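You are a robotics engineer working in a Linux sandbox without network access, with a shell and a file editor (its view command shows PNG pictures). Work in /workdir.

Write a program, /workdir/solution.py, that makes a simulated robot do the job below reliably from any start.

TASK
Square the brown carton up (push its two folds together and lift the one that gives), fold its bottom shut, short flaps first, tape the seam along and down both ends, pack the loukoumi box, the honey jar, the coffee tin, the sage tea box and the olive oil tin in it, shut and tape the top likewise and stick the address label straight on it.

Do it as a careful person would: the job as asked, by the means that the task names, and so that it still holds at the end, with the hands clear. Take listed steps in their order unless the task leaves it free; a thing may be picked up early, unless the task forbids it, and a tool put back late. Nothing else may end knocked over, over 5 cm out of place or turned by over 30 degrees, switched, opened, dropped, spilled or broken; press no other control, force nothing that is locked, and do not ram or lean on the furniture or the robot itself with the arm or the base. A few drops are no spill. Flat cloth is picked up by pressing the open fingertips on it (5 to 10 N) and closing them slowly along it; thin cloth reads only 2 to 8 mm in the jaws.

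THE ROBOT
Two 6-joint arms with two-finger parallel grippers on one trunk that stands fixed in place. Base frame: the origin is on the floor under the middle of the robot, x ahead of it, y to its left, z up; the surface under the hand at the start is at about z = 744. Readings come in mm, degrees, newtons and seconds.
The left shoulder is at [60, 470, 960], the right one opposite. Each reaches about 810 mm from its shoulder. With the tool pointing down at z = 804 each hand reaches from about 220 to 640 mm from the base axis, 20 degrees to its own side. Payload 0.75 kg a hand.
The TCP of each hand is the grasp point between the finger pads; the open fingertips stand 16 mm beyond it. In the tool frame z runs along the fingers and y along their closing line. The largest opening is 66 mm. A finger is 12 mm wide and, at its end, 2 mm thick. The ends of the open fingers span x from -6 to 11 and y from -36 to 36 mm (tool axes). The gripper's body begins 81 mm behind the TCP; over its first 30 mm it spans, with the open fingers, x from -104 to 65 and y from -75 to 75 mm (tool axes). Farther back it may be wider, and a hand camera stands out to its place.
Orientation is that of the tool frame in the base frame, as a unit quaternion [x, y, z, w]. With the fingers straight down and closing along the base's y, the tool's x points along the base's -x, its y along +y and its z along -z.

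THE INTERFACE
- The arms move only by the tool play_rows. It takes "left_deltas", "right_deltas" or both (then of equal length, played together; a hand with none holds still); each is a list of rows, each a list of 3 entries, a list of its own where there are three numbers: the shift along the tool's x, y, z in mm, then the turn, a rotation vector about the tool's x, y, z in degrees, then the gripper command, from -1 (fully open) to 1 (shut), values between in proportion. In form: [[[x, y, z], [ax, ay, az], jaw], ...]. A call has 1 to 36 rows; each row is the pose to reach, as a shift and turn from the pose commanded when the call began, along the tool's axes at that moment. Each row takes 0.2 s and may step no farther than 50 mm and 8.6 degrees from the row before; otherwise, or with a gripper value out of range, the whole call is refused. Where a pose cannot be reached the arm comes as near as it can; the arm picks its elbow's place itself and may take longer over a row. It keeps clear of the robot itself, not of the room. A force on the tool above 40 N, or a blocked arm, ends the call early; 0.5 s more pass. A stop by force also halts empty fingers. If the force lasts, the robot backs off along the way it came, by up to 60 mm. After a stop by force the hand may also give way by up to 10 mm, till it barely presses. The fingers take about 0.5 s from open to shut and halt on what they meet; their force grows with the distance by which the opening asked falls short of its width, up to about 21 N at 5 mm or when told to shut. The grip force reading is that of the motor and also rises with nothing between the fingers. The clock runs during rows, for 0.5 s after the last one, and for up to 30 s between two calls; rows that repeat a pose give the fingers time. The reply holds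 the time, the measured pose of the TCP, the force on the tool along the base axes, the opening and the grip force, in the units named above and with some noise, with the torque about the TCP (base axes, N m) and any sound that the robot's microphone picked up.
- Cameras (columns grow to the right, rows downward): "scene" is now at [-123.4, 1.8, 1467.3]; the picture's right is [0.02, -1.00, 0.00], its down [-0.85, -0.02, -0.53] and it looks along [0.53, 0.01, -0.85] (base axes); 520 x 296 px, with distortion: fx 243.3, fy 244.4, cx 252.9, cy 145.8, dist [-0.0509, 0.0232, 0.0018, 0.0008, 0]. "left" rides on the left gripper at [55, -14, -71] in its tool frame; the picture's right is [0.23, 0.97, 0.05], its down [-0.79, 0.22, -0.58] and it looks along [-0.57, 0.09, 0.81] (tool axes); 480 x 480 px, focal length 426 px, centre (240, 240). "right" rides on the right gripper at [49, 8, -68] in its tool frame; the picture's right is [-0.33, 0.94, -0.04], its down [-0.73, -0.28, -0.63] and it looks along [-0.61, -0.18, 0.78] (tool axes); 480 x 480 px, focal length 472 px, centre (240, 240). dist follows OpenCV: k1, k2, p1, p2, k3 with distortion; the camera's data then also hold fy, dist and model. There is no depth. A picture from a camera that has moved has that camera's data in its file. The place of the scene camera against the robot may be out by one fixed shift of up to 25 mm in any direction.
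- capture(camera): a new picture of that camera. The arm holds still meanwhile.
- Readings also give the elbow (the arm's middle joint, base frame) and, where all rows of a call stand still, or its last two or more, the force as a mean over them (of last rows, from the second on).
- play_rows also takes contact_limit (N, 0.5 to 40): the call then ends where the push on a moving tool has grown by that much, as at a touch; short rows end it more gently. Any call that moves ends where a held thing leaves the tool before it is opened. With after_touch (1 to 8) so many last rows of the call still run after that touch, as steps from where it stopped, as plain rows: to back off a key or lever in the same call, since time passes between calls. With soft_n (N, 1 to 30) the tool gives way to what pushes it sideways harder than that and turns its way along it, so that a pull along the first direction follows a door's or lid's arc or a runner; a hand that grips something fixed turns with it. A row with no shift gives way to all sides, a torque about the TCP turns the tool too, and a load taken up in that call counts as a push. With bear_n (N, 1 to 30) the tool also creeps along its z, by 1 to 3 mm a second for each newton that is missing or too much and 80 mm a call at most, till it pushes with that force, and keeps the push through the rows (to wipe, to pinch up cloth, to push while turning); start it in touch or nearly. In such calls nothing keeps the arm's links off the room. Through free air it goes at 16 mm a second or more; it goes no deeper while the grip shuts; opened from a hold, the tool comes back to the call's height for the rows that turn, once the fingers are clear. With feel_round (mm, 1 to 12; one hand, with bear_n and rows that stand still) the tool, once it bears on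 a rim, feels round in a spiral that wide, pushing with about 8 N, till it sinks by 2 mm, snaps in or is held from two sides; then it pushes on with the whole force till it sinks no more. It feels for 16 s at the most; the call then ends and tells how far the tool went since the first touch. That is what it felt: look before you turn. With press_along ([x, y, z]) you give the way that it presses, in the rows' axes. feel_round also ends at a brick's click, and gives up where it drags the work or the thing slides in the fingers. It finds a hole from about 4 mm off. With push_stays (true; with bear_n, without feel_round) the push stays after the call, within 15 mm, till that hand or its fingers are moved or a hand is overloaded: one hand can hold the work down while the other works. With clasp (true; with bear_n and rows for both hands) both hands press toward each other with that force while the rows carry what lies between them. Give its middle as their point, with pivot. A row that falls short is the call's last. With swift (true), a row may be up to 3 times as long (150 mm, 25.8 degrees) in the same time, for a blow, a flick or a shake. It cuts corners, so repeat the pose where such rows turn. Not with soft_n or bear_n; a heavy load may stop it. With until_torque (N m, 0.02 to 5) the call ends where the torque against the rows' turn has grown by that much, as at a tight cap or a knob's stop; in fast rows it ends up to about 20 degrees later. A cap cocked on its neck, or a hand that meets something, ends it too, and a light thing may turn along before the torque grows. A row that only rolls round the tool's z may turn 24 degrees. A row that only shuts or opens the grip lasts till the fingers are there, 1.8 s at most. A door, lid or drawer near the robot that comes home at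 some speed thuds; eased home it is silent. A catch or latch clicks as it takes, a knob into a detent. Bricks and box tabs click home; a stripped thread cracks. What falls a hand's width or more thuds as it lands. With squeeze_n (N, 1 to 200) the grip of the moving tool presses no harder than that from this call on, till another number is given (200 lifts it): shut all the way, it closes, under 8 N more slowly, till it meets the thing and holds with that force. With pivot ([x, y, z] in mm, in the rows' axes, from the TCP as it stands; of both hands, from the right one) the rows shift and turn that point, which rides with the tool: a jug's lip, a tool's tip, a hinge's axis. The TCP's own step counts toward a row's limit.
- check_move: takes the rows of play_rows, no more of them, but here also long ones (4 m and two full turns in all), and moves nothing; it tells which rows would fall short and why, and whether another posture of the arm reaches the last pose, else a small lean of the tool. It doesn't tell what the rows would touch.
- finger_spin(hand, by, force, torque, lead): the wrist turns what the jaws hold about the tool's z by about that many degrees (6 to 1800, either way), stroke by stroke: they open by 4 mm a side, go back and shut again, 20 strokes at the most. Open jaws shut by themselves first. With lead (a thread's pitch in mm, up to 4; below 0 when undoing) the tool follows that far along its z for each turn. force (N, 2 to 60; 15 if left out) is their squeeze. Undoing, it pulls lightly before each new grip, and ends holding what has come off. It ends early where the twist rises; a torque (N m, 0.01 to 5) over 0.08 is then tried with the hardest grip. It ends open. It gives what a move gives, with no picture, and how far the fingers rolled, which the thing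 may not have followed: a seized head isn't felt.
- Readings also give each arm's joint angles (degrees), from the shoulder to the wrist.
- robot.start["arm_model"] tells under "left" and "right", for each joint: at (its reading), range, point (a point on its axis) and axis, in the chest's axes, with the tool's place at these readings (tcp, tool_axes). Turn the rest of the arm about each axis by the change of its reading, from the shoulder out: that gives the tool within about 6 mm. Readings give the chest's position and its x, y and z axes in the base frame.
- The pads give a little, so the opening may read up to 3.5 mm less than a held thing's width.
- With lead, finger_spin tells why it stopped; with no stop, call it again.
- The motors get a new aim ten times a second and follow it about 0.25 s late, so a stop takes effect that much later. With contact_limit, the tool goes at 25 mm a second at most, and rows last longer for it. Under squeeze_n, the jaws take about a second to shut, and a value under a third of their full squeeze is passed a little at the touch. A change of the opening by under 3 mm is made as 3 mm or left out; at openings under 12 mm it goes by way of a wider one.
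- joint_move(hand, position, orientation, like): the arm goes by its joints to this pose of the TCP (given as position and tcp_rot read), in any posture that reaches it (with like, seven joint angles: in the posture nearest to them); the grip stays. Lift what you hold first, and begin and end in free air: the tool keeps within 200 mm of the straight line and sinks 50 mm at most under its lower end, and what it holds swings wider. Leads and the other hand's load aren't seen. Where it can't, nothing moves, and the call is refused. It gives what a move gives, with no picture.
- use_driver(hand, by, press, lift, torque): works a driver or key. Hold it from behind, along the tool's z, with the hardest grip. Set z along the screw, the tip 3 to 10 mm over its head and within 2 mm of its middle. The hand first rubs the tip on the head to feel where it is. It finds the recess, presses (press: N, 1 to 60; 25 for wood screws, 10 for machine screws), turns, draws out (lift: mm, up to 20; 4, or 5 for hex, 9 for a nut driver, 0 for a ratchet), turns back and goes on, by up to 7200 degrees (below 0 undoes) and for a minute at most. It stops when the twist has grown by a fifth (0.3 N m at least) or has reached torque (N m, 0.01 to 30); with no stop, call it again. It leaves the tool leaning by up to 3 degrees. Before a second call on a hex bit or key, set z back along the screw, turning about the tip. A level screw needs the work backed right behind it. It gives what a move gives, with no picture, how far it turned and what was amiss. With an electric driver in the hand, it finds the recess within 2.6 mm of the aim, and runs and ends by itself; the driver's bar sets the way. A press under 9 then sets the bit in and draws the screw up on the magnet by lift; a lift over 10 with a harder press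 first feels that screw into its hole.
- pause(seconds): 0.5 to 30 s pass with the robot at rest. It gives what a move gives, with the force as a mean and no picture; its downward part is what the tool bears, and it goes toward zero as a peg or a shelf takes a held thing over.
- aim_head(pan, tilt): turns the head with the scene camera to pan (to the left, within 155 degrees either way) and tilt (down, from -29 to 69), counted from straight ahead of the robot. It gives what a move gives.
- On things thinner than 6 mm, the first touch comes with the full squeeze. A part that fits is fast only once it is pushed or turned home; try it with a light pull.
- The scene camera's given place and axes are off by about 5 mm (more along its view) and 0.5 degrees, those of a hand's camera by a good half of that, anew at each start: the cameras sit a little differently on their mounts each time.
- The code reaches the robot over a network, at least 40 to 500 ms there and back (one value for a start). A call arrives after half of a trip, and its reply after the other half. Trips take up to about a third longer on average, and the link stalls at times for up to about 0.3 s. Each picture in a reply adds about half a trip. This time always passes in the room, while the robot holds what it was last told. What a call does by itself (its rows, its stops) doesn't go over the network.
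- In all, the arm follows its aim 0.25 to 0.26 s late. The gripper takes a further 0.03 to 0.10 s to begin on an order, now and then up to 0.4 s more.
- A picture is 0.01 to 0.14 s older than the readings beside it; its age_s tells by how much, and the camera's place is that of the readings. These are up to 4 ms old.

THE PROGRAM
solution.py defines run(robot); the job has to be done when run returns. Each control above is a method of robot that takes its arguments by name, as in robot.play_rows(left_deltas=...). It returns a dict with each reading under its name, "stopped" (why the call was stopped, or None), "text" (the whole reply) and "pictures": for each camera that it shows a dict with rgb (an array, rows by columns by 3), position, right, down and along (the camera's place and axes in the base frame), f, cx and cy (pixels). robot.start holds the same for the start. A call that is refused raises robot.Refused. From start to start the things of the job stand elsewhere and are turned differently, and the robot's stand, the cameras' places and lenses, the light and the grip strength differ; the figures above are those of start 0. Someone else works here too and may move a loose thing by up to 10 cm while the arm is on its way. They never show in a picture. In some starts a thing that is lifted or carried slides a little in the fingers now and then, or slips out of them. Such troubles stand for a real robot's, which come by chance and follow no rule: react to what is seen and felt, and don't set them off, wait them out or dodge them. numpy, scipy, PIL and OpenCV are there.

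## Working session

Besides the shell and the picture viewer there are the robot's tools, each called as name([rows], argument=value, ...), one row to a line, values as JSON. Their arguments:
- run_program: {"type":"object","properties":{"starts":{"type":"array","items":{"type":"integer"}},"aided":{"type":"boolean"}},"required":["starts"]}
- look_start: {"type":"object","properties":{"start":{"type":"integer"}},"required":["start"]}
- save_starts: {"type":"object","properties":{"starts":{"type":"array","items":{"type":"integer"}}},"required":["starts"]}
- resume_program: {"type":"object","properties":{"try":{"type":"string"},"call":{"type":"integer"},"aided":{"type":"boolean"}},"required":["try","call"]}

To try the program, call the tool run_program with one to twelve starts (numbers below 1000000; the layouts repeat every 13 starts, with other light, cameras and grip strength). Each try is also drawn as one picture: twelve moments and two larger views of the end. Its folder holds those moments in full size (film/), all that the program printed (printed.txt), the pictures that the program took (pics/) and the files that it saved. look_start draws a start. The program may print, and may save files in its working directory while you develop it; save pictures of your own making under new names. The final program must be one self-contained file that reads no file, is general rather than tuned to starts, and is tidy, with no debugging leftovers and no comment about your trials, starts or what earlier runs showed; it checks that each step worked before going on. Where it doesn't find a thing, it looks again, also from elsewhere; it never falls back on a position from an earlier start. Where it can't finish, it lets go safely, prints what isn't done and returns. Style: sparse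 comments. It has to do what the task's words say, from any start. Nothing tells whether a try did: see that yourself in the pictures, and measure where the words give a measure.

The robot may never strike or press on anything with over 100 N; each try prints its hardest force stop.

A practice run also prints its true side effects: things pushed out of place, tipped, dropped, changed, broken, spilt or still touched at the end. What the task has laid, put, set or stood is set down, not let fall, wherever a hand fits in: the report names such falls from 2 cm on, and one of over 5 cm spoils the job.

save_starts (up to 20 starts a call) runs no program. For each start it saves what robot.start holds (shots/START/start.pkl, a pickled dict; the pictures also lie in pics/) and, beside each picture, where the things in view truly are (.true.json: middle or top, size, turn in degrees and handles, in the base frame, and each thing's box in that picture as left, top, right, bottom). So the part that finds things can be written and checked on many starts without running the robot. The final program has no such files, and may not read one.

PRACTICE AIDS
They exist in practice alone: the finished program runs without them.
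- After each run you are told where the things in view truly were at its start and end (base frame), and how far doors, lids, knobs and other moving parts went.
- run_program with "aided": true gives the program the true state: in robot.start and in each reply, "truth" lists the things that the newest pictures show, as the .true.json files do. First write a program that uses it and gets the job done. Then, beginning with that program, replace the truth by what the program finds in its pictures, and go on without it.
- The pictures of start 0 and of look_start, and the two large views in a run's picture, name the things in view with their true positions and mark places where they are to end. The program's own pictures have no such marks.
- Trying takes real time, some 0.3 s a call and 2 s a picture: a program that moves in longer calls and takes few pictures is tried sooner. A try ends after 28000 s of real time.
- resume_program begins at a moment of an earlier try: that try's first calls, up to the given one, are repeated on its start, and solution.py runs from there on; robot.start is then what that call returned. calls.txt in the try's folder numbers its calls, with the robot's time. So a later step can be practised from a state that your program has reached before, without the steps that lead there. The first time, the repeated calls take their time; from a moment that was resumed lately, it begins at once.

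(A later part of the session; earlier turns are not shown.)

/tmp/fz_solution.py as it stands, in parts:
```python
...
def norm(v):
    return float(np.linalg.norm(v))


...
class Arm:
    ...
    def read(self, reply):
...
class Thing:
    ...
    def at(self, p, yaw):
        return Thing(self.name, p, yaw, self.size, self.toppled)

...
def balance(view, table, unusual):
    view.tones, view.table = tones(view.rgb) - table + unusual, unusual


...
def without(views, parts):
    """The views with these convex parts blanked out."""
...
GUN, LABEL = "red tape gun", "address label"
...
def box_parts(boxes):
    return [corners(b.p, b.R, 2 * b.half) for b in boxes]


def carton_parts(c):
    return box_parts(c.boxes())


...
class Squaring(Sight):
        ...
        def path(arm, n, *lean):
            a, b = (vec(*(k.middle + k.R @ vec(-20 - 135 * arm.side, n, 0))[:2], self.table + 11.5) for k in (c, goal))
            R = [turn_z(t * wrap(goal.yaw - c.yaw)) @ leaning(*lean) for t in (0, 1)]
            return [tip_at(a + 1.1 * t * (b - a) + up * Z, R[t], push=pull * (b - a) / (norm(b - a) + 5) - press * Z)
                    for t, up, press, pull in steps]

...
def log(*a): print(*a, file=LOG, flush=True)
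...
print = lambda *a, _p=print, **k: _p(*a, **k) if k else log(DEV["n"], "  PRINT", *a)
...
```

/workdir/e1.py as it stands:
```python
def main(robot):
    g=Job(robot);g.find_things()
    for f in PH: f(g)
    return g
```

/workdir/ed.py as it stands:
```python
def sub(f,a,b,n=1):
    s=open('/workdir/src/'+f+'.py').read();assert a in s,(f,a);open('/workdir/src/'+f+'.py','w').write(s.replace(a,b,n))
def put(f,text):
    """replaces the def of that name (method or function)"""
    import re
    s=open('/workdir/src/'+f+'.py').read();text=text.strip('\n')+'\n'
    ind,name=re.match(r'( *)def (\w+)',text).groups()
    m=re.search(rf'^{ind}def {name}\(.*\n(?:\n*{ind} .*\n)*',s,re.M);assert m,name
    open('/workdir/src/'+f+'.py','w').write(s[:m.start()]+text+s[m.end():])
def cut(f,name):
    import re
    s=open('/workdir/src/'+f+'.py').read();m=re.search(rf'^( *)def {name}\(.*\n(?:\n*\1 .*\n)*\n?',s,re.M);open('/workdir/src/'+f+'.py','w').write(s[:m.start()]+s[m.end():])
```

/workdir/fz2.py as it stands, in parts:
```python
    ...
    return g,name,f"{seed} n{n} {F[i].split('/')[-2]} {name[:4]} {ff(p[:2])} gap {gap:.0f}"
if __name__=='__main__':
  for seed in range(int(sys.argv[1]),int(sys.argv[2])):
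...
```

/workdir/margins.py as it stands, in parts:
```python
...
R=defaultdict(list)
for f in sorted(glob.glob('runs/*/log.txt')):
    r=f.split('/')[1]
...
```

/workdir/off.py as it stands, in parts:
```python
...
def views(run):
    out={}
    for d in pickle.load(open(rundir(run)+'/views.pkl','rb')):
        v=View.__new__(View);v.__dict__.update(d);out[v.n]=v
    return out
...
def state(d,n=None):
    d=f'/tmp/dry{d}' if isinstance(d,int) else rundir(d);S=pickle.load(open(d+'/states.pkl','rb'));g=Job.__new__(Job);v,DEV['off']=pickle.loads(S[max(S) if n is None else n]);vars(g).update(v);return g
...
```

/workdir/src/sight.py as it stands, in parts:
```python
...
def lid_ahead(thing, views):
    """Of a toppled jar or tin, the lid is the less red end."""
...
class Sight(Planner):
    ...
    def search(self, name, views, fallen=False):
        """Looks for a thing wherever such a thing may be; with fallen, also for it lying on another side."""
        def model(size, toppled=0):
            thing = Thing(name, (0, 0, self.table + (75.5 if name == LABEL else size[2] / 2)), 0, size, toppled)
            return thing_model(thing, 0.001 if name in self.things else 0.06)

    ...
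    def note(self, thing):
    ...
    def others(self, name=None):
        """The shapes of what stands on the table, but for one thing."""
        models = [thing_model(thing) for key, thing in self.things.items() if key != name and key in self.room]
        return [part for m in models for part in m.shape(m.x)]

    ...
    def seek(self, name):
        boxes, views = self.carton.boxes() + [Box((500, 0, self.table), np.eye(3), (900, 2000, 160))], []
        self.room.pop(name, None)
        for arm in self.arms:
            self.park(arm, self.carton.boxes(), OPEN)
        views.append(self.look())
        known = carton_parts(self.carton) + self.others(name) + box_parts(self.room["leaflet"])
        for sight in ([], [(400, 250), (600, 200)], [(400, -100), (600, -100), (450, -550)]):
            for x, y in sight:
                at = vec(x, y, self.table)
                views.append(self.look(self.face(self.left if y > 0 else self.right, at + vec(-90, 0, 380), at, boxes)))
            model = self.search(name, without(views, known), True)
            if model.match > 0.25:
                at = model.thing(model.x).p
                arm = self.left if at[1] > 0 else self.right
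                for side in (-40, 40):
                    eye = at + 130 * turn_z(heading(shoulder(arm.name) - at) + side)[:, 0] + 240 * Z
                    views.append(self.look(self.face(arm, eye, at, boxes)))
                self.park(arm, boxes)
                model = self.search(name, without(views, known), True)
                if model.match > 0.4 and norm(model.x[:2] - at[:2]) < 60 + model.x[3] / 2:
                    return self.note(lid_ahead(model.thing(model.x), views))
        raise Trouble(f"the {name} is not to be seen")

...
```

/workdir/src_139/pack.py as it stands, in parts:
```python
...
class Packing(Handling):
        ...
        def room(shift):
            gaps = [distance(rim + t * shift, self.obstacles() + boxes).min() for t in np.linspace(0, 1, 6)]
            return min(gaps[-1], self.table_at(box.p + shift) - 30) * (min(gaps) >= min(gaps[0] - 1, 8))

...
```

```bash
cd /workdir && cat > /tmp/p.py <<'E'
from ed import *
sub('sight','''                if model.match > 0.4 and norm(model.x[:2] - at[:2]) < 60 + model.x[3] / 2:
                    return self.note(lid_ahead(model.thing(model.x), views))
''','''                thing = model.thing(model.x)
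                if model.match > 0.4 and norm(thing.p - at) < 60 + thing.size[0] / 2:
                    return self.note(lid_ahead(thing, views))
''')
E
PYTHONPATH=. python3 /tmp/p.py; nproc; cat > t8.py <<'E'
from off import *
import re
from multiprocessing import Pool
J=[]
for f in sorted(glob.glob('runs/*/log.txt')):
    r=f.split('/')[1]
    if int(r.split('_')[0])<85 or not os.path.exists(f[:-7]+'views.pkl'): continue
    for m in re.finditer(r'== (\d+) seek (.*) \d+s',open(f).read()): J.append((r,int(m[1]),m[2]))
def one(j):
    r,n,name=j;key=r.replace('_start',':')
    try:
        g=state(key,n);V=views(key);vs=[V[k] for k in sorted(V) if k>n]
        k=next((i for i,v in enumerate(vs) if i and not v.hand),len(vs));vs=vs[:k]
        for v in vs: balance(v,*g.tints[v.hand])
        g.room.pop(name,None);C=carton_parts(g.carton);O=g.others(name);L=box_parts(g.room['leaflet']);out=[]
        for use,mask in ((vs[:1],C+O+L*(name==GUN)),(vs[:1],C+O+L),(vs,C+L*(name==GUN)),(vs,C+O+L)):
            m=g.search(name,without(use,mask),True);t=m.thing(m.x);out.append('%.2f/%d (%.0f %.0f y%.0f t%d)'%(m.match,m.tries,*t.p[:2],t.yaw%180,t.toppled))
        return f'{key} {n} {name[:5]} {len(vs)} '+' | '.join(out)
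    except Exception as e: return f'{key} {n} EX {e!r}'
if __name__=='__main__':
    print(len(J))
    with Pool(4) as p:
        for s in p.imap(one,J): print(s,flush=True)
E
time OMP_NUM_THREADS=1 timeout 550 python3 t8.py
```

```text
2
157
089:2 166 EX AttributeError("'Job' object has no attribute 'tints'")
090:2 367 EX AttributeError("'Job' object has no attribute 'tints'")
093:13 259 EX AttributeError("'Job' object has no attribute 'tints'")
097:13 441 EX AttributeError("'Job' object has no attribute 'tints'")
097:23 533 EX AttributeError("'Job' object has no attribute 'tints'")
098:27 355 EX AttributeError("'Job' object has no attribute 'tints'")
098:27 384 EX AttributeError("'Job' object has no attribute 'tints'")
098:34 325 EX AttributeError("'Job' object has no attribute 'tints'")
098:37 180 EX AttributeError("'Job' object has no attribute 'tints'")
098:37 278 EX AttributeError("'Job' object has no attribute 'tints'")
098:37 366 EX AttributeError("'Job' object has no attribute 'tints'")
098:37 391 EX AttributeError("'Job' object has no attribute 'tints'")
098:37 420 EX AttributeError("'Job' object has no attribute 'tints'")
099:27 562 EX AttributeError("'Job' object has no attribute 'tints'")
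099:27 609 EX AttributeError("'Job' object has no attribute 'tints'")
099:27 674 EX AttributeError("'Job' object has no attribute 'tints'")
099:29 434 EX AttributeError("'Job' object has no attribute 'tints'")
099:32 410 EX AttributeError("'Job' object has no attribute 'tints'")
101:39 311 EX AttributeError("'Job' object has no attribute 'tints'")
101:43 552 EX AttributeError("'Job' object has no attribute 'tints'")
101:48 475 EX AttributeError("'Job' object has no attribute 'tints'")
101:48 514 EX AttributeError("'Job' object has no attribute 'tints'")
101:50 325 EX AttributeError("'Job' object has no attribute 'tints'")
101:51 560 EX AttributeError("'Job' object has no attribute 'tints'")
101:51 583 EX AttributeError("'Job' object has no attribute 'tints'")
101:51 1041 EX AttributeError("'Job' object has no attribute 'tints'")
106:50 537 EX AttributeError("'Job' object has no attribute 'tints'")
107:50 375 EX AttributeError("'Job' object has no attribute 'tints'")
107:50 392 EX AttributeError("'Job' object has no attribute 'tints'")
107:50 441 EX AttributeError("'Job' object has no attribute 'tints'")
107:50 459 EX AttributeError("'Job' object has no attribute 'tints'")
107:50 495 EX AttributeError("'Job' object has no attribute 'tints'")
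107:50 513 EX AttributeError("'Job' object has no attribute 'tints'")
107:50 548 EX AttributeError("'Job' object has no attribute 'tints'")
107:50 565 EX AttributeError("'Job' object has no attribute 'tints'")
108:170 339 EX AttributeError("'Job' object has no attribute 'tints'")
108:170 359 EX AttributeError("'Job' object has no attribute 'tints'")
108:170 392 EX AttributeError("'Job' object has no attribute 'tints'")
108:170 425 EX AttributeError("'Job' object has no attribute 'tints'")
108:170 458 EX AttributeError("'Job' object has no attribute 'tints'")
108:175 298 EX AttributeError("'Job' object has no attribute 'tints'")
108:175 332 EX AttributeError("'Job' object has no attribute 'tints'")
108:175 352 EX AttributeError("'Job' object has no attribute 'tints'")
108:175 385 EX AttributeError("'Job' object has no attribute 'tints'")
108:175 418 EX AttributeError("'Job' object has no attribute 'tints'")
108:177 299 EX AttributeError("'Job' object has no attribute 'tints'")
108:177 336 EX AttributeError("'Job' object has no attribute 'tints'")
108:177 381 EX AttributeError("'Job' object has no attribute 'tints'")
108:177 414 EX AttributeError("'Job' object has no attribute 'tints'")
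108:177 447 EX AttributeError("'Job' object has no attribute 'tints'")
108:177 480 EX AttributeError("'Job' object has no attribute 'tints'")
108:177 632 EX AttributeError("'Job' object has no attribute 'tints'")
108:181 302 EX AttributeError("'Job' object has no attribute 'tints'")
108:181 336 EX AttributeError("'Job' object has no attribute 'tints'")
108:181 369 EX AttributeError("'Job' object has no attribute 'tints'")
108:181 402 EX AttributeError("'Job' object has no attribute 'tints'")
108:181 435 EX AttributeError("'Job' object has no attribute 'tints'")
109:171 256 EX AttributeError("'Job' object has no attribute 'tints'")
109:171 303 EX AttributeError("'Job' object has no attribute 'tints'")
109:171 437 EX AttributeError("'Job' object has no attribute 'tints'")
109:171 457 EX AttributeError("'Job' object has no attribute 'tints'")
109:171 477 EX AttributeError("'Job' object has no attribute 'tints'")
109:171 497 EX AttributeError("'Job' object has no attribute 'tints'")
109:171 517 EX AttributeError("'Job' object has no attribute 'tints'")
109:174 242 EX AttributeError("'Job' object has no attribute 'tints'")
109:176 206 EX AttributeError("'Job' object has no attribute 'tints'")
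109:176 321 EX AttributeError("'Job' object has no attribute 'tints'")
109:180 242 EX AttributeError("'Job' object has no attribute 'tints'")
109:180 343 EX AttributeError("'Job' object has no attribute 'tints'")
109:180 701 EX AttributeError("'Job' object has no attribute 'tints'")
109:180 725 EX AttributeError("'Job' object has no attribute 'tints'")
109:180 749 EX AttributeError("'Job' object has no attribute 'tints'")
109:180 773 EX AttributeError("'Job' object has no attribute 'tints'")
109:180 797 EX AttributeError("'Job' object has no attribute 'tints'")
112:180 184 red t 3 0.87/67 (629 -472 y171 t0) | 0.87/67 (629 -472 y171 t0) | 0.80/390 (632 -472 y171 t0) | 0.80/390 (632 -472 y171 t0)
112:180 254 red t 4 0.82/65 (621 -468 y164 t0) | 0.82/65 (621 -468 y164 t0) | 0.73/504 (623 -467 y164 t0) | 0.73/504 (623 -467 y164 t0)
112:182 461 red t 4 0.78/69 (616 -597 y41 t0) | 0.78/69 (616 -597 y41 t0) | 0.71/484 (621 -597 y41 t0) | 0.71/484 (621 -597 y41 t0)
112:183 319 louko 3 0.89/71 (327 147 y72 t0) | 0.89/71 (327 147 y72 t0) | 0.96/225 (328 147 y72 t0) | 0.96/225 (329 147 y72 t0)
112:183 359 honey 3 0.80/48 (319 112 y0 t0) | 0.80/48 (319 112 y0 t0) | 0.82/150 (322 112 y0 t0) | 0.82/150 (322 112 y0 t0)
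112:185 180 red t 4 0.88/118 (413 -590 y43 t0) | 0.88/118 (413 -590 y43 t0) | 0.73/460 (414 -591 y43 t0) | 0.73/460 (414 -591 y43 t0)
115:186 167 red t 4 0.82/126 (401 -608 y11 t0) | 0.82/126 (401 -608 y11 t0) | 0.73/502 (403 -610 y11 t0) | 0.73/502 (403 -610 y11 t0)
115:191 201 red t 3 0.85/107 (438 -587 y55 t0) | 0.85/107 (438 -587 y55 t0) | 0.68/379 (438 -585 y54 t0) | 0.68/379 (438 -585 y54 t0)
115:191 340 honey 3 0.81/45 (282 240 y0 t0) | 0.81/45 (282 240 y0 t0) | 0.73/150 (282 240 y0 t0) | 0.73/150 (282 240 y0 t0)
115:192 342 honey 3 0.62/31 (572 69 y0 t0) | 0.62/31 (572 69 y0 t0) | 0.74/139 (571 68 y0 t0) | 0.73/139 (571 68 y0 t0)
115:192 414 coffe 3 0.81/40 (386 96 y95 t1) | 0.81/40 (386 96 y95 t1) | 0.75/171 (389 96 y93 t1) | 0.75/171 (389 96 y93 t1)
115:192 431 coffe 3 0.85/38 (388 23 y0 t0) | 0.85/38 (388 23 y0 t0) | 0.75/156 (389 23 y0 t0) | 0.75/156 (389 23 y0 t0)
119:193 399 honey 3 0.70/54 (288 320 y138 t1) | 0.70/54 (288 320 y138 t1) | 0.78/173 (288 321 y136 t1) | 0.78/173 (288 321 y136 t1)
119:193 416 honey 3 0.75/45 (367 23 y0 t0) | 0.75/45 (367 23 y0 t0) | 0.75/151 (367 23 y0 t0) | 0.75/151 (367 23 y0 t0)
119:195 383 coffe 3 0.71/49 (355 -36 y0 t0) | 0.71/49 (355 -36 y0 t0) | 0.78/121 (356 -36 y0 t0) | 0.78/121 (356 -36 y0 t0)
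119:197 175 red t 10 0.41/123 (286 -637 y111 t180) | 0.41/123 (286 -637 y111 t180) | 0.11/493 (284 -635 y112 t180) | 0.11/493 (284 -635 y112 t180)
119:197 205 red t 10 0.42/123 (286 -638 y111 t180) | 0.42/123 (286 -638 y111 t180) | 0.12/472 (298 -662 y111 t180) | 0.12/472 (298 -662 y111 t180)
119:197 236 red t 10 0.40/126 (287 -639 y111 t180) | 0.40/126 (287 -639 y111 t180) | 0.12/546 (296 -657 y111 t180) | 0.12/546 (296 -657 y111 t180)
119:197 266 red t 10 0.42/123 (286 -638 y111 t180) | 0.42/123 (286 -638 y111 t180) | 0.16/183 (155 -495 y2 t0) | 0.16/183 (155 -495 y2 t0)
119:197 297 red t 8 0.40/126 (287 -640 y111 t180) | 0.40/126 (287 -640 y111 t180) | 0.21/109 (794 -519 y77 t-90) | 0.21/109 (794 -519 y77 t-90)
119:199 339 honey 3 0.65/40 (549 198 y0 t0) | 0.65/40 (549 198 y0 t0) | 0.81/144 (551 198 y0 t0) | 0.74/142 (551 198 y0 t0)
121:161 271 red t 3 0.89/96 (539 -575 y8 t0) | 0.89/96 (539 -575 y8 t0) | 0.75/358 (542 -576 y8 t0) | 0.75/358 (542 -576 y8 t0)
121:163 357 coffe 3 0.75/50 (371 312 y0 t0) | 0.75/50 (371 312 y0 t0) | 0.70/181 (371 311 y0 t0) | 0.67/162 (372 311 y0 t0)
121:164 591 red t 5 0.80/104 (342 -655 y4 t0) | 0.80/104 (342 -655 y4 t0) | 0.79/481 (343 -656 y3 t0) | 0.79/481 (343 -656 y3 t0)
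121:166 379 honey 3 0.64/33 (471 25 y0 t0) | 0.64/33 (471 25 y0 t0) | 0.75/135 (474 25 y0 t0) | 0.75/135 (474 25 y0 t0)
121:166 451 sage  3 0.85/49 (402 284 y5 t0) | 0.85/49 (402 284 y5 t0) | 0.93/184 (401 283 y5 t0) | 0.93/184 (401 283 y5 t0)
121:169 281 red t 12 0.70/63 (540 -714 y69 t-90) | 0.70/63 (540 -714 y69 t-90) | 0.57/479 (541 -713 y70 t-90) | 0.57/479 (541 -713 y70 t-90)
121:169 314 red t 12 0.74/65 (539 -714 y69 t-90) | 0.74/65 (539 -714 y69 t-90) | 0.56/478 (541 -713 y70 t-90) | 0.56/478 (541 -713 y70 t-90)
121:169 348 red t 12 0.74/63 (539 -714 y69 t-90) | 0.74/63 (539 -714 y69 t-90) | 0.51/535 (540 -713 y68 t-90) | 0.51/535 (540 -713 y68 t-90)
121:169 384 red t 12 0.72/64 (539 -714 y69 t-90) | 0.72/64 (539 -714 y69 t-90) | 0.51/487 (540 -714 y68 t-90) | 0.51/487 (540 -714 y68 t-90)
121:169 420 red t 10 0.76/63 (539 -714 y69 t-90) | 0.76/63 (539 -714 y69 t-90) | 0.58/526 (541 -714 y70 t-90) | 0.58/526 (541 -714 y70 t-90)
121:64 440 sage  3 0.81/51 (352 229 y13 t0) | 0.81/51 (352 229 y13 t0) | 0.92/201 (353 228 y11 t0) | 0.91/201 (353 228 y11 t0)
124:166 373 honey 3 0.79/36 (365 69 y0 t0) | 0.79/36 (365 69 y0 t0) | 0.79/138 (367 68 y0 t0) | 0.78/138 (367 68 y0 t0)
124:166 430 coffe 3 0.75/41 (419 100 y68 t1) | 0.75/41 (419 100 y68 t1) | 0.76/167 (419 101 y67 t1) | 0.76/167 (419 101 y67 t1)
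124:166 447 coffe 3 0.83/39 (390 25 y0 t0) | 0.83/39 (390 25 y0 t0) | 0.72/153 (392 25 y0 t0) | 0.72/153 (392 25 y0 t0)
124:169 363 honey 3 0.78/37 (365 45 y0 t0) | 0.78/37 (365 45 y0 t0) | 0.92/143 (365 45 y0 t0) | 0.92/143 (365 45 y0 t0)
124:197 339 louko 3 0.92/50 (391 25 y24 t0) | 0.92/50 (391 25 y24 t0) | 0.97/214 (391 26 y24 t0) | 0.97/214 (391 26 y24 t0)
124:197 362 louko 3 0.94/51 (365 -41 y15 t0) | 0.94/51 (365 -41 y15 t0) | 0.96/167 (364 -39 y16 t0) | 0.96/167 (364 -39 y16 t0)
124:66 466 olive 3 0.94/48 (340 61 y75 t1) | 0.94/48 (340 61 y75 t1) | 0.97/158 (341 61 y75 t1) | 0.97/158 (341 61 y75 t1)
124:66 493 olive 3 0.94/47 (357 78 y59 t1) | 0.94/47 (357 78 y59 t1) | 0.98/158 (359 79 y59 t1) | 0.98/158 (359 79 y59 t1)
124:66 510 olive 3 0.94/45 (313 -1 y58 t0) | 0.94/45 (313 -1 y58 t0) | 0.91/147 (314 -1 y60 t0) | 0.91/147 (314 -1 y60 t0)
124:72 406 sage  3 0.88/54 (289 -48 y79 t0) | 0.88/54 (289 -48 y79 t0) | 0.87/194 (290 -47 y80 t0) | 0.87/194 (290 -47 y80 t0)
127:204 358 honey 3 0.81/34 (358 -38 y0 t0) | 0.81/34 (358 -38 y0 t0) | 0.81/110 (358 -37 y0 t0) | 0.81/110 (358 -37 y0 t0)
127:204 431 sage  3 0.86/46 (411 287 y123 t0) | 0.86/46 (411 287 y123 t0) | 0.96/192 (412 288 y124 t0) | 0.96/192 (412 288 y124 t0)
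127:205 339 louko 3 0.92/60 (355 103 y123 t0) | 0.92/60 (355 103 y123 t0) | 0.98/249 (356 103 y123 t0) | 0.98/249 (356 103 y123 t0)
127:205 366 louko 3 0.94/60 (352 102 y123 t0) | 0.94/60 (352 102 y123 t0) | 0.98/251 (352 103 y123 t0) | 0.98/251 (352 103 y123 t0)
127:205 422 honey 3 0.82/35 (490 50 y0 t0) | 0.82/35 (490 50 y0 t0) | 0.83/155 (489 50 y0 t0) | 0.87/148 (489 50 y0 t0)
127:205 453 honey 3 0.76/35 (494 46 y0 t0) | 0.76/35 (494 46 y0 t0) | 0.84/155 (492 46 y0 t0) | 0.84/155 (492 46 y0 t0)
127:205 564 olive 3 0.90/37 (611 230 y169 t0) | 0.90/37 (611 230 y169 t0) | 0.91/166 (613 231 y169 t0) | 0.90/166 (613 231 y169 t0)
133:209 178 red t 3 0.63/105 (381 -523 y144 t-90) | 0.63/105 (381 -523 y144 t-90) | 0.56/498 (382 -521 y144 t-90) | 0.56/498 (382 -521 y144 t-90)
133:209 186 red t 5 0.66/119 (408 -482 y162 t-90) | 0.66/119 (408 -482 y162 t-90) | 0.49/533 (409 -481 y162 t-90) | 0.49/533 (409 -481 y162 t-90)
133:209 207 red t 4 0.72/91 (358 -595 y147 t0) | 0.72/91 (358 -595 y147 t0) | 0.72/546 (363 -597 y148 t0) | 0.72/546 (363 -597 y148 t0)
133:209 250 red t 5 0.60/105 (488 -536 y156 t180) | 0.60/105 (488 -536 y156 t180) | 0.66/504 (489 -537 y156 t180) | 0.66/504 (489 -537 y156 t180)
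133:209 268 red t 5 0.63/106 (487 -536 y155 t180) | 0.63/106 (487 -536 y155 t180) | 0.65/504 (489 -536 y156 t180) | 0.65/504 (489 -536 y156 t180)
133:209 286 red t 5 0.64/106 (488 -536 y156 t180) | 0.64/106 (488 -536 y156 t180) | 0.69/526 (489 -536 y156 t180) | 0.69/526 (489 -536 y156 t180)
133:209 302 red t 5 0.61/106 (487 -536 y155 t180) | 0.61/106 (487 -536 y155 t180) | 0.63/433 (489 -537 y155 t180) | 0.63/433 (489 -537 y155 t180)
133:209 320 red t 5 0.62/105 (487 -536 y155 t180) | 0.62/105 (487 -536 y155 t180) | 0.72/410 (490 -537 y156 t180) | 0.72/410 (490 -537 y156 t180)
133:209 337 red t 3 0.65/104 (488 -536 y156 t180) | 0.65/104 (488 -536 y156 t180) | 0.58/379 (489 -536 y156 t180) | 0.58/379 (489 -536 y156 t180)
real	9m10.023s
user	0m0.357s
sys	0m0.057s
```

```bash
cd /workdir && pkill -f t8.py; ./mk e1.py && ./fuzz 42; ./mkf && cp solution.py final_152.py && awk 'length>120' solution.py; python3 -c "import solution"; diff final_151.py solution.py
```

```text
2736 solution.py
1336,1337c1336
<                 rest = without(views, box_parts(self.room["leaflet"]))
<                 area = rest, range(182, 780, 16), range(-780, -100, 16), range(-84, 265, 12)
---
>                 area = views, range(182, 780, 16), range(-780, -100, 16), range(-84, 265, 12)
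1493a1493
>         known = carton_parts(self.carton) + self.others(name) + box_parts(self.room["leaflet"])
1498c1498
<             model = self.search(name, without(views, carton_parts(self.carton) + self.others(name)), True)
---
>             model = self.search(name, without(views, known), True)
1506,1508c1506,1509
<                 model = self.search(name, without(views, carton_parts(self.carton)), True)
<                 if model.match > 0.4:
<                     return self.note(lid_ahead(model.thing(model.x), views))
---
>                 model = self.search(name, without(views, known), True)
>                 thing = model.thing(model.x)
>                 if model.match > 0.4 and norm(thing.p - at) < 60 + thing.size[0] / 2:
>                     return self.note(lid_ahead(thing, views))
```

run_program(starts=[258,259,260,261,262,263,264,270])

```text
start 258: the program ran to its end; ended at 1624 s after 662 calls; force stops 0; side effects: none; picture: runs/153_start258/film.png
truly, at the start (base frame, mm): brown carton middle [495.0, -64.0, 741.0], turned -96.0 degrees; loukoumi box middle [436.0, 376.0, 756.0], turned 146.0 degrees; brown carton inside top [451.0, -59.0, 823.0], turned -96.0 degrees; honey jar middle [338.0, 278.0, 772.0], turned 80.0 degrees; coffee tin middle [572.0, 85.0, 777.0], turned -65.0 degrees; sage tea box middle [361.0, 137.0, 774.0], turned -27.0 degrees; olive oil tin middle [456.0, 148.0, 777.0], turned -100.0 degrees; address label middle [563.0, 202.0, 815.0], turned -79.0 degrees; brown carton front bottom flap middle [404.0, -55.0, 741.0], turned to 0.0 degrees (shut 90.0, open 0.0); brown carton left bottom flap middle [412.0, -15.0, 748.0], turned to 0.0 degrees (shut 90.0, open 0.0); brown carton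 back bottom flap middle [387.0, -213.0, 751.0], turned to 0.0 degrees (shut 90.0, open 0.0); brown carton left wall middle [499.0, -24.0, 748.0], turned to 2.0 degrees (shut 90.0, open 0.0); brown carton back wall middle [478.0, -223.0, 751.0], turned to 178.0 degrees (shut 90.0, open 0.0); brown carton left top flap middle [586.0, -34.0, 748.0], turned to 0.0 degrees (shut 90.0, open 0.0); brown carton front top flap middle [586.0, -74.0, 741.0], turned to 0.0 degrees (shut 90.0, open 0.0); brown carton back top flap middle [569.0, -233.0, 751.0], turned to 0.0 degrees (shut 90.0, open 0.0)
truly, at the end (base frame, mm): address label middle [436.0, -95.0, 844.0], turned 177.0 degrees; brown carton right top flap middle [465.0, -178.0, 839.0], turned to 89.9 degrees (shut 90.0, open 0.0); notched rail middle [307.0, 753.0, 775.0], turned 64.0 degrees; notched rail middle [273.0, 770.0, 775.0], turned 64.0 degrees; red tape gun middle [625.0, -468.0, 768.0], turned -9.0 degrees; slotted rack middle [273.0, 770.0, 750.0], turned 64.0 degrees; brown carton back top flap middle [430.0, -98.0, 842.0], turned to 90.2 degrees (shut 90.0, open 0.0)
truly, parts that move: brown carton front bottom flap turns from 90 (shut) to 0 (open) degrees: 0 at the start, -4.1 to 90.3 on the way, 90 at the end; brown carton left bottom flap turns from 90 (shut) to 0 (open) degrees: 0 at the start, 0 to 118.5 on the way, 89.7 at the end; brown carton back bottom flap turns from 90 (shut) to 0 (open) degrees: 0 at the start, -6.2 to 90.3 on the way, 90 at the end; brown carton left wall turns from 90 (shut) to 0 (open) degrees: 2 at the start, 2 to 99.1 on the way, 87.6 at the end; brown carton back wall turns from 90 (shut) to 0 (open) degrees: 178 at the start, 80.9 to 178 on the way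, 92.4 at the end; brown carton left top flap turns from 90 (shut) to 0 (open) degrees: 0 at the start, -1.3 to 99.4 on the way, 89.9 at the end; brown carton front top flap turns from 90 (shut) to 0 (open) degrees: 0 at the start, -0.7 to 90.3 on the way, 90.2 at the end; brown carton back top flap turns from 90 (shut) to 0 (open) degrees: 0 at the start, -2 to 90.3 on the way, 90.2 at the end

start 259: the program ran to its end; ended at 1482 s after 649 calls; force stops 0; side effects: none; picture: runs/153_start259/film.png
truly, at the start (base frame, mm): brown carton middle [449.0, -65.0, 738.0], turned -79.0 degrees; loukoumi box middle [324.0, 170.0, 754.0], turned -137.0 degrees; brown carton inside top [405.0, -74.0, 820.0], turned -79.0 degrees; honey jar middle [502.0, 300.0, 768.0], turned -70.0 degrees; coffee tin middle [301.0, 334.0, 771.0], turned -174.0 degrees; sage tea box middle [430.0, 264.0, 772.0], turned -172.0 degrees; olive oil tin middle [426.0, 141.0, 771.0], turned 178.0 degrees; address label middle [566.0, 154.0, 812.0], turned -87.0 degrees; brown carton left bottom flap middle [355.0, -43.0, 745.0], turned to 0.0 degrees (shut 90.0, open 0.0); brown carton front bottom flap middle [359.0, -83.0, 738.0], turned to 0.0 degrees (shut 90.0, open 0.0); brown carton left wall middle [441.0, -26.0, 745.0], turned to 2.0 degrees (shut 90.0, open 0.0); brown carton back bottom flap middle [391.0, -240.0, 748.0], turned to 0.0 degrees (shut 90.0, open 0.0); brown carton back wall middle [480.0, -222.0, 748.0], turned to 178.0 degrees (shut 90.0, open 0.0); brown carton left top flap middle [527.0, -9.0, 745.0], turned to 0.0 degrees (shut 90.0, open 0.0); brown carton front top flap middle [538.0, -47.0, 738.0], turned to 0.0 degrees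 (shut 90.0, open 0.0); brown carton back top flap middle [570.0, -204.0, 748.0], turned to 0.0 degrees (shut 90.0, open 0.0)
truly, at the end (base frame, mm): address label middle [425.0, -148.0, 841.0], turned 177.0 degrees; notched rail middle [351.0, 726.0, 768.0], turned 10.0 degrees; red tape gun middle [577.0, -542.0, 765.0], turned 52.0 degrees; brown carton back top flap middle [422.0, -150.0, 839.0], turned to 90.2 degrees (shut 90.0, open 0.0); notched rail middle [371.0, 776.0, 768.0], turned 10.0 degrees; slotted rack middle [346.0, 760.0, 746.0], turned 10.0 degrees; brown carton back wall middle [382.0, -147.0, 789.0], turned to 92.4 degrees (shut 90.0, open 0.0); brown carton front top flap middle [505.0, -148.0, 839.0], turned to 90.2 degrees (shut 90.0, open 0.0)
truly, parts that move: brown carton left bottom flap turns from 90 (shut) to 0 (open) degrees: 0 at the start, 0 to 115.9 on the way, 89.7 at the end; brown carton front bottom flap turns from 90 (shut) to 0 (open) degrees: 0 at the start, -4 to 90.3 on the way, 90 at the end; brown carton left wall turns from 90 (shut) to 0 (open) degrees: 2 at the start, 2 to 100.3 on the way, 87.6 at the end; brown carton back bottom flap turns from 90 (shut) to 0 (open) degrees: 0 at the start, -2.8 to 90.3 on the way, 90 at the end; brown carton back wall turns from 90 (shut) to 0 (open) degrees: 178 at the start, 79.7 to 178 on the way, 92.4 at the end; brown carton left top flap turns from 90 (shut) to 0 (open) degrees: 0 at the start, -1.2 to 99.9 on the way, 89.9 at the end; brown carton front top flap turns from 90 (shut) to 0 (open) degrees: 0 at the start, -0.9 to 90.3 on the way, 90.2 at the end; brown carton back top flap turns from 90 (shut) to 0 (open) degrees: 0 at the start, -2 to 90.3 on the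 way, 90.2 at the end

start 260: the program ran to its end; ended at 1626 s after 668 calls; force stops 0; side effects: none; picture: runs/153_start260/film.png
truly, at the start (base frame, mm): brown carton middle [462.0, -140.0, 746.0], turned -81.0 degrees; loukoumi box middle [358.0, 102.0, 761.0], turned 27.0 degrees; brown carton inside top [418.0, -147.0, 828.0], turned -81.0 degrees; honey jar middle [561.0, 271.0, 775.0], turned -93.0 degrees; coffee tin middle [426.0, 236.0, 782.0], turned 5.0 degrees; sage tea box middle [335.0, 230.0, 779.0], turned -167.0 degrees; olive oil tin middle [671.0, 144.0, 782.0], turned -80.0 degrees; address label middle [486.0, 102.0, 819.0], turned -76.0 degrees; brown carton left bottom flap middle [370.0, -115.0, 753.0], turned to 0.0 degrees (shut 90.0, open 0.0); brown carton front bottom flap middle [372.0, -155.0, 746.0], turned to 0.0 degrees (shut 90.0, open 0.0); brown carton left wall middle [456.0, -101.0, 753.0], turned to 2.0 degrees (shut 90.0, open 0.0); brown carton left top flap middle [542.0, -87.0, 753.0], turned to 0.0 degrees (shut 90.0, open 0.0); brown carton back bottom flap middle [398.0, -313.0, 756.0], turned to 0.0 degrees (shut 90.0, open 0.0); label feeder middle [511.0, 108.0, 782.0], turned -76.0 degrees; brown carton front top flap middle [552.0, -126.0, 746.0], turned to 0.0 degrees (shut 90.0, open 0.0); brown carton back wall middle [488.0, -298.0, 756.0], turned to 178.0 degrees (shut 90.0, open 0.0)
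truly, at the end (base frame, mm): address label middle [406.0, -169.0, 849.0], turned 178.0 degrees; brown carton right wall middle [435.0, -293.0, 797.0], turned to 89.5 degrees (shut 90.0, open 0.0); notched rail middle [433.0, 683.0, 746.0], turned 3.0 degrees; brown carton back top flap middle [400.0, -169.0, 847.0], turned to 90.2 degrees (shut 90.0, open 0.0); notched rail middle [430.0, 743.0, 776.0], turned 3.0 degrees; brown carton front top flap middle [482.0, -172.0, 847.0], turned to 90.2 degrees (shut 90.0, open 0.0); brown carton back wall middle [359.0, -167.0, 797.0], turned to 90.5 degrees (shut 90.0, open 0.0); slotted rack middle [387.0, 761.0, 754.0], turned 2.0 degrees; wind shield middle [386.0, 796.0, 790.0], turned 2.0 degrees; red tape gun middle [620.0, -589.0, 773.0], turned 40.0 degrees; brown carton left top flap middle [445.0, -90.0, 843.0], turned to 89.9 degrees (shut 90.0, open 0.0)
truly, parts that move: brown carton left bottom flap turns from 90 (shut) to 0 (open) degrees: 0 at the start, 0 to 118.3 on the way, 89.9 at the end; brown carton front bottom flap turns from 90 (shut) to 0 (open) degrees: 0 at the start, -3.4 to 90.3 on the way, 90 at the end; brown carton left wall turns from 90 (shut) to 0 (open) degrees: 2 at the start, 2 to 105 on the way, 89.5 at the end; brown carton left top flap turns from 90 (shut) to 0 (open) degrees: 0 at the start, 0 to 99.6 on the way, 89.9 at the end; brown carton back bottom flap turns from 90 (shut) to 0 (open) degrees: 0 at the start, -2.8 to 90.3 on the way, 90 at the end; brown carton front top flap turns from 90 (shut) to 0 (open) degrees: 0 at the start, -0.5 to 90.3 on the way, 90.2 at the end; brown carton back wall turns from 90 (shut) to 0 (open) degrees: 178 at the start, 75 to 178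 on the way, 90.5 at the end; brown carton back top flap turns from 90 (shut) to 0 (open) degrees: 0 at the start, -4.1 to 90.3 on the way, 90.2 at the end
Once more, as the honey jar has moved.

start 261: the program ran to its end; ended at 1505 s after 671 calls; force stops 0; side effects: none; picture: runs/153_start261/film.png
truly, at the start (base frame, mm): brown carton middle [457.0, -129.0, 734.0], turned -91.0 degrees; loukoumi box middle [330.0, 147.0, 750.0], turned -108.0 degrees; brown carton inside top [412.0, -129.0, 816.0], turned -91.0 degrees; honey jar middle [419.0, 130.0, 764.0], turned -179.0 degrees; coffee tin middle [550.0, 115.0, 766.0], turned -69.0 degrees; sage tea box middle [400.0, 317.0, 768.0], turned -157.0 degrees; olive oil tin middle [270.0, 275.0, 766.0], turned 2.0 degrees; address label middle [519.0, 220.0, 808.0], turned -86.0 degrees; label feeder middle [545.0, 222.0, 770.0], turned -86.0 degrees; brown carton left bottom flap middle [370.0, -88.0, 741.0], turned to 0.0 degrees (shut 90.0, open 0.0); brown carton front bottom flap middle [366.0, -128.0, 734.0], turned to 0.0 degrees (shut 90.0, open 0.0); brown carton left wall middle [458.0, -89.0, 741.0], turned to 2.0 degrees (shut 90.0, open 0.0); brown carton back bottom flap middle [363.0, -288.0, 744.0], turned to 0.0 degrees (shut 90.0, open 0.0); brown carton left top flap middle [545.0, -91.0, 741.0], turned to 0.0 degrees (shut 90.0, open 0.0); brown carton back wall middle [454.0, -289.0, 744.0], turned to 178.0 degrees (shut 90.0, open 0.0); brown carton front top flap middle [548.0, -131.0, 734.0], turned to 0.0 degrees (shut 90.0, open 0.0)
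truly, at the end (base frame, mm): address label middle [382.0, -145.0, 837.0], turned 177.0 degrees; red tape gun middle [484.0, -534.0, 761.0], turned -32.0 degrees; brown carton right top flap middle [412.0, -228.0, 832.0], turned to 90.0 degrees (shut 90.0, open 0.0); notched rail middle [350.0, 729.0, 767.0], turned -42.0 degrees; notched rail middle [375.0, 757.0, 767.0], turned -42.0 degrees; brown carton back top flap middle [378.0, -146.0, 835.0], turned to 90.2 degrees (shut 90.0, open 0.0); brown carton front top flap middle [460.0, -149.0, 835.0], turned to 90.2 degrees (shut 90.0, open 0.0); slotted rack middle [375.0, 757.0, 743.0], turned -42.0 degrees; brown carton back wall middle [337.0, -143.0, 785.0], turned to 91.4 degrees (shut 90.0, open 0.0); label feeder middle [545.0, 222.0, 770.0], turned -86.0 degrees
truly, parts that move: brown carton left bottom flap turns from 90 (shut) to 0 (open) degrees: 0 at the start, 0 to 116.2 on the way, 89.7 at the end; brown carton front bottom flap turns from 90 (shut) to 0 (open) degrees: 0 at the start, -3.6 to 90.3 on the way, 90 at the end; brown carton left wall turns from 90 (shut) to 0 (open) degrees: 2 at the start, 2 to 98.5 on the way, 88.6 at the end; brown carton back bottom flap turns from 90 (shut) to 0 (open) degrees: 0 at the start, -6.2 to 90.3 on the way, 90 at the end; brown carton left top flap turns from 90 (shut) to 0 (open) degrees: 0 at the start, 0 to 98.8 on the way, 90 at the end; brown carton back wall turns from 90 (shut) to 0 (open) degrees: 178 at the start, 81.5 to 178 on the way, 91.4 at the end; brown carton front top flap turns from 90 (shut) to 0 (open) degrees: 0 at the start, -5.8 to 90.3 on the way, 90.2 at the end; brown carton back top flap turns from 90 (shut) to 0 (open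) degrees: 0 at the start, -9.9 to 90.3 on the way, 90.2 at the end
Once more, as the coffee tin has moved.

start 262: the program ran to its end; ended at 1728 s after 661 calls; force stops 0; side effects: none; picture: runs/153_start262/film.png
truly, at the start (base frame, mm): loukoumi box middle [449.0, 97.0, 759.0], turned 67.0 degrees; brown carton inside top [385.0, -204.0, 827.0], turned -77.0 degrees; honey jar middle [397.0, 288.0, 777.0], turned 61.0 degrees; coffee tin middle [449.0, 226.0, 778.0], turned 116.0 degrees; sage tea box middle [521.0, 30.0, 776.0], turned -22.0 degrees; olive oil tin middle [603.0, 247.0, 778.0], turned -44.0 degrees; address label middle [540.0, 130.0, 819.0], turned -85.0 degrees; brown carton left wall middle [419.0, -155.0, 752.0], turned to 2.0 degrees (shut 90.0, open 0.0); brown carton left bottom flap middle [334.0, -175.0, 752.0], turned to 0.0 degrees (shut 90.0, open 0.0); brown carton front bottom flap middle [339.0, -215.0, 745.0], turned to 0.0 degrees (shut 90.0, open 0.0); brown carton left top flap middle [504.0, -134.0, 752.0], turned to 0.0 degrees (shut 90.0, open 0.0); brown carton front top flap middle [517.0, -172.0, 745.0], turned to 0.0 degrees (shut 90.0, open 0.0); brown carton back wall middle [465.0, -349.0, 755.0], turned to 178.0 degrees (shut 90.0, open 0.0); brown carton back bottom flap middle [377.0, -370.0, 755.0], turned to 0.0 degrees (shut 90.0, open 0.0); brown carton back top flap middle [554.0, -328.0, 755.0], turned to 0.0 degrees (shut 90.0, open 0.0); label feeder middle [566.0, 132.0, 781.0], turned -85.0 degrees
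truly, at the end (base frame, mm): address label middle [423.0, -172.0, 848.0], turned 176.0 degrees; brown carton right wall middle [453.0, -294.0, 796.0], turned to 87.6 degrees (shut 90.0, open 0.0); notched rail middle [437.0, 700.0, 775.0], turned 4.0 degrees; brown carton back top flap middle [420.0, -173.0, 846.0], turned to 90.2 degrees (shut 90.0, open 0.0); notched rail middle [435.0, 735.0, 775.0], turned 4.0 degrees; wind shield middle [426.0, 755.0, 789.0], turned 6.0 degrees; slotted rack middle [430.0, 721.0, 753.0], turned 6.0 degrees; brown carton back wall middle [379.0, -170.0, 796.0], turned to 92.4 degrees (shut 90.0, open 0.0); brown carton front top flap middle [502.0, -171.0, 847.0], turned to 90.2 degrees (shut 90.0, open 0.0); red tape gun middle [636.0, -551.0, 773.0], turned 17.0 degrees
truly, parts that move: brown carton left wall turns from 90 (shut) to 0 (open) degrees: 2 at the start, 2 to 99.3 on the way, 87.6 at the end; brown carton left bottom flap turns from 90 (shut) to 0 (open) degrees: 0 at the start, 0 to 119.1 on the way, 89.7 at the end; brown carton front bottom flap turns from 90 (shut) to 0 (open) degrees: 0 at the start, -3.7 to 90.3 on the way, 90 at the end; brown carton left top flap turns from 90 (shut) to 0 (open) degrees: 0 at the start, 0 to 99.1 on the way, 89.9 at the end; brown carton front top flap turns from 90 (shut) to 0 (open) degrees: 0 at the start, -1 to 90.3 on the way, 90.2 at the end; brown carton back wall turns from 90 (shut) to 0 (open) degrees: 178 at the start, 80.7 to 178 on the way, 92.4 at the end; brown carton back bottom flap turns from 90 (shut) to 0 (open) degrees: 0 at the start, -1.9 to 90.3 on the way, 90.2 at the end; brown carton back top flap turns from 90 (shut) to 0 (open) degrees: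 0 at the start, -4.8 to 90.3 on the way, 90.2 at the end

start 263: the program ran to its end; ended at 1395 s after 620 calls; force stops 0; side effects: none; picture: runs/153_start263/film.png
truly, at the start (base frame, mm): brown carton middle [436.0, -185.0, 744.0], turned -73.0 degrees; loukoumi box middle [358.0, 63.0, 760.0], turned 173.0 degrees; brown carton inside top [393.0, -199.0, 826.0], turned -73.0 degrees; honey jar middle [461.0, 13.0, 772.0], turned -168.0 degrees; coffee tin middle [420.0, 298.0, 779.0], turned -4.0 degrees; sage tea box middle [583.0, 60.0, 778.0], turned 40.0 degrees; olive oil tin middle [387.0, 153.0, 779.0], turned -159.0 degrees; address label middle [595.0, 176.0, 817.0], turned -103.0 degrees; brown carton left bottom flap middle [340.0, -173.0, 751.0], turned to 0.0 degrees (shut 90.0, open 0.0); brown carton front bottom flap middle [348.0, -213.0, 744.0], turned to 0.0 degrees (shut 90.0, open 0.0); brown carton left wall middle [424.0, -147.0, 751.0], turned to 2.0 degrees (shut 90.0, open 0.0); brown carton back bottom flap middle [396.0, -365.0, 753.0], turned to 0.0 degrees (shut 90.0, open 0.0); brown carton back wall middle [483.0, -338.0, 753.0], turned to 178.0 degrees (shut 90.0, open 0.0); brown carton left top flap middle [507.0, -121.0, 751.0], turned to 0.0 degrees (shut 90.0, open 0.0); brown carton front top flap middle [523.0, -158.0, 744.0], turned to 0.0 degrees (shut 90.0, open 0.0); brown carton back top flap middle [571.0, -311.0, 753.0], turned to 0.0 degrees (shut 90.0, open 0.0)
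truly, at the end (base frame, mm): address label middle [382.0, -191.0, 847.0], turned 176.0 degrees; red tape gun middle [426.0, -564.0, 771.0], turned 40.0 degrees; brown carton right wall middle [409.0, -316.0, 794.0], turned to 89.9 degrees (shut 90.0, open 0.0); brown carton back top flap middle [378.0, -192.0, 845.0], turned to 90.2 degrees (shut 90.0, open 0.0); brown carton front top flap middle [460.0, -198.0, 845.0], turned to 90.2 degrees (shut 90.0, open 0.0); brown carton back wall middle [337.0, -189.0, 794.0], turned to 90.1 degrees (shut 90.0, open 0.0); notched rail middle [548.0, 676.0, 777.0], turned -29.0 degrees; brown carton left top flap middle [425.0, -114.0, 841.0], turned to 89.9 degrees (shut 90.0, open 0.0); notched rail middle [566.0, 710.0, 777.0], turned -29.0 degrees; slotted rack middle [566.0, 710.0, 753.0], turned -29.0 degrees; wind shield middle [585.0, 743.0, 792.0], turned -29.0 degrees
truly, parts that move: brown carton left bottom flap turns from 90 (shut) to 0 (open) degrees: 0 at the start, 0 to 117.3 on the way, 89.7 at the end; brown carton front bottom flap turns from 90 (shut) to 0 (open) degrees: 0 at the start, -4.6 to 90.3 on the way, 90 at the end; brown carton left wall turns from 90 (shut) to 0 (open) degrees: 2 at the start, 2 to 99.9 on the way, 89.9 at the end; brown carton back bottom flap turns from 90 (shut) to 0 (open) degrees: 0 at the start, -12 to 90.3 on the way, 90 at the end; brown carton back wall turns from 90 (shut) to 0 (open) degrees: 178 at the start, 80.1 to 178 on the way, 90.1 at the end; brown carton left top flap turns from 90 (shut) to 0 (open) degrees: 0 at the start, 0 to 99.6 on the way, 89.9 at the end; brown carton front top flap turns from 90 (shut) to 0 (open) degrees: 0 at the start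, -0.5 to 90.3 on the way, 90.2 at the end; brown carton back top flap turns from 90 (shut) to 0 (open) degrees: 0 at the start, -10.6 to 90.3 on the way, 90.2 at the end

start 264: the program ran to its end; ended at 1507 s after 616 calls; force stops 0; side effects: none; picture: runs/153_start264/film.png
truly, at the start (base frame, mm): loukoumi box middle [420.0, 97.0, 747.0], turned -3.0 degrees; brown carton inside top [346.0, -131.0, 814.0], turned -97.0 degrees; honey jar middle [545.0, 193.0, 764.0], turned -148.0 degrees; coffee tin middle [626.0, 148.0, 769.0], turned 13.0 degrees; sage tea box middle [335.0, 222.0, 766.0], turned -85.0 degrees; olive oil tin middle [404.0, 190.0, 769.0], turned 115.0 degrees; address label middle [553.0, 42.0, 806.0], turned -103.0 degrees; brown carton left bottom flap middle [308.0, -86.0, 739.0], turned to 0.0 degrees (shut 90.0, open 0.0); brown carton front bottom flap middle [300.0, -125.0, 732.0], turned to 0.0 degrees (shut 90.0, open 0.0); brown carton left wall middle [395.0, -96.0, 739.0], turned to 2.0 degrees (shut 90.0, open 0.0); brown carton back bottom flap middle [281.0, -284.0, 742.0], turned to 0.0 degrees (shut 90.0, open 0.0); brown carton back wall middle [372.0, -295.0, 742.0], turned to 178.0 degrees (shut 90.0, open 0.0); brown carton left top flap middle [482.0, -106.0, 739.0], turned to 0.0 degrees (shut 90.0, open 0.0); brown carton front top flap middle [481.0, -147.0, 732.0], turned to 0.0 degrees (shut 90.0, open 0.0); label feeder middle [578.0, 36.0, 768.0], turned -103.0 degrees; brown carton back top flap middle [462.0, -305.0, 742.0], turned to 0.0 degrees (shut 90.0, open 0.0)
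truly, at the end (base frame, mm): address label middle [356.0, -176.0, 835.0], turned 178.0 degrees; brown carton right top flap middle [385.0, -258.0, 830.0], turned to 89.9 degrees (shut 90.0, open 0.0); red tape gun middle [401.0, -600.0, 759.0], turned 10.0 degrees; brown carton back top flap middle [349.0, -176.0, 833.0], turned to 90.2 degrees (shut 90.0, open 0.0); brown carton front top flap middle [431.0, -179.0, 833.0], turned to 90.2 degrees (shut 90.0, open 0.0); notched rail middle [520.0, 684.0, 763.0], turned -6.0 degrees; brown carton back wall middle [308.0, -174.0, 783.0], turned to 90.7 degrees (shut 90.0, open 0.0); notched rail middle [523.0, 719.0, 763.0], turned -6.0 degrees; wind shield middle [527.0, 755.0, 777.0], turned -6.0 degrees; slotted rack middle [523.0, 719.0, 740.0], turned -6.0 degrees; brown carton left top flap middle [395.0, -96.0, 830.0], turned to 89.9 degrees (shut 90.0, open 0.0)
truly, parts that move: brown carton left bottom flap turns from 90 (shut) to 0 (open) degrees: 0 at the start, 0 to 114.3 on the way, 89.7 at the end; brown carton front bottom flap turns from 90 (shut) to 0 (open) degrees: 0 at the start, -5 to 90.3 on the way, 90.1 at the end; brown carton left wall turns from 90 (shut) to 0 (open) degrees: 2 at the start, 2 to 98.7 on the way, 89.3 at the end; brown carton back bottom flap turns from 90 (shut) to 0 (open) degrees: 0 at the start, -12.4 to 90.3 on the way, 90 at the end; brown carton back wall turns from 90 (shut) to 0 (open) degrees: 178 at the start, 81.3 to 178 on the way, 90.7 at the end; brown carton left top flap turns from 90 (shut) to 0 (open) degrees: 0 at the start, 0 to 99.3 on the way, 89.9 at the end; brown carton front top flap turns from 90 (shut) to 0 (open) degrees: 0 at the start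, -1.1 to 90.3 on the way, 90.2 at the end; brown carton back top flap turns from 90 (shut) to 0 (open) degrees: 0 at the start, -10.1 to 90.3 on the way, 90.2 at the end

start 270: the program ran to its end; ended at 1562 s after 667 calls; force stops 0; side effects: none; picture: runs/153_start270/film.png
truly, at the start (base frame, mm): loukoumi box middle [347.0, 160.0, 761.0], turned 122.0 degrees; brown carton inside top [454.0, -144.0, 827.0], turned -95.0 degrees; honey jar middle [489.0, 50.0, 773.0], turned -56.0 degrees; coffee tin middle [473.0, 127.0, 780.0], turned 110.0 degrees; sage tea box middle [418.0, 274.0, 780.0], turned 180.0 degrees; olive oil tin middle [611.0, 225.0, 780.0], turned -10.0 degrees; address label middle [663.0, 129.0, 818.0], turned -106.0 degrees; brown carton left bottom flap middle [415.0, -100.0, 752.0], turned to 0.0 degrees (shut 90.0, open 0.0); brown carton front bottom flap middle [407.0, -139.0, 745.0], turned to 0.0 degrees (shut 90.0, open 0.0); brown carton back bottom flap middle [393.0, -299.0, 754.0], turned to 0.0 degrees (shut 90.0, open 0.0); brown carton left wall middle [502.0, -107.0, 752.0], turned to 2.0 degrees (shut 90.0, open 0.0); brown carton back wall middle [484.0, -307.0, 754.0], turned to 178.0 degrees (shut 90.0, open 0.0); label feeder middle [688.0, 122.0, 781.0], turned -106.0 degrees; brown carton left top flap middle [589.0, -115.0, 752.0], turned to 0.0 degrees (shut 90.0, open 0.0); brown carton front top flap middle [589.0, -155.0, 745.0], turned to 0.0 degrees (shut 90.0, open 0.0); brown carton back top flap middle [575.0, -315.0, 754.0], turned to 0.0 degrees (shut 90.0, open 0.0)
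truly, at the end (base frame, mm): address label middle [432.0, -147.0, 848.0], turned 176.0 degrees; notched rail middle [383.0, 711.0, 777.0], turned -26.0 degrees; notched rail middle [400.0, 744.0, 777.0], turned -26.0 degrees; red tape gun middle [579.0, -522.0, 772.0], turned -10.0 degrees; brown carton back top flap middle [427.0, -151.0, 846.0], turned to 90.2 degrees (shut 90.0, open 0.0); slotted rack middle [400.0, 744.0, 753.0], turned -26.0 degrees; wind shield middle [416.0, 777.0, 791.0], turned -26.0 degrees; brown carton back wall middle [386.0, -148.0, 795.0], turned to 92.4 degrees (shut 90.0, open 0.0); brown carton front top flap middle [509.0, -149.0, 846.0], turned to 90.2 degrees (shut 90.0, open 0.0)
truly, parts that move: brown carton left bottom flap turns from 90 (shut) to 0 (open) degrees: 0 at the start, 0 to 119.4 on the way, 89.7 at the end; brown carton front bottom flap turns from 90 (shut) to 0 (open) degrees: 0 at the start, -4 to 90.3 on the way, 90 at the end; brown carton back bottom flap turns from 90 (shut) to 0 (open) degrees: 0 at the start, -6.3 to 90.4 on the way, 90.2 at the end; brown carton left wall turns from 90 (shut) to 0 (open) degrees: 2 at the start, 2 to 99.1 on the way, 87.6 at the end; brown carton back wall turns from 90 (shut) to 0 (open) degrees: 178 at the start, 80.9 to 178 on the way, 92.4 at the end; brown carton left top flap turns from 90 (shut) to 0 (open) degrees: 0 at the start, 0 to 99.4 on the way, 89.9 at the end; brown carton front top flap turns from 90 (shut) to 0 (open) degrees: 0 at the start, -1.3 to 90.3 on the way, 90.2 at the end; brown carton back top flap turns from 90 (shut) to 0 (open) degrees: 0 at the start, -11.2 to 90.3 on the way, 90.2 at the end
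```

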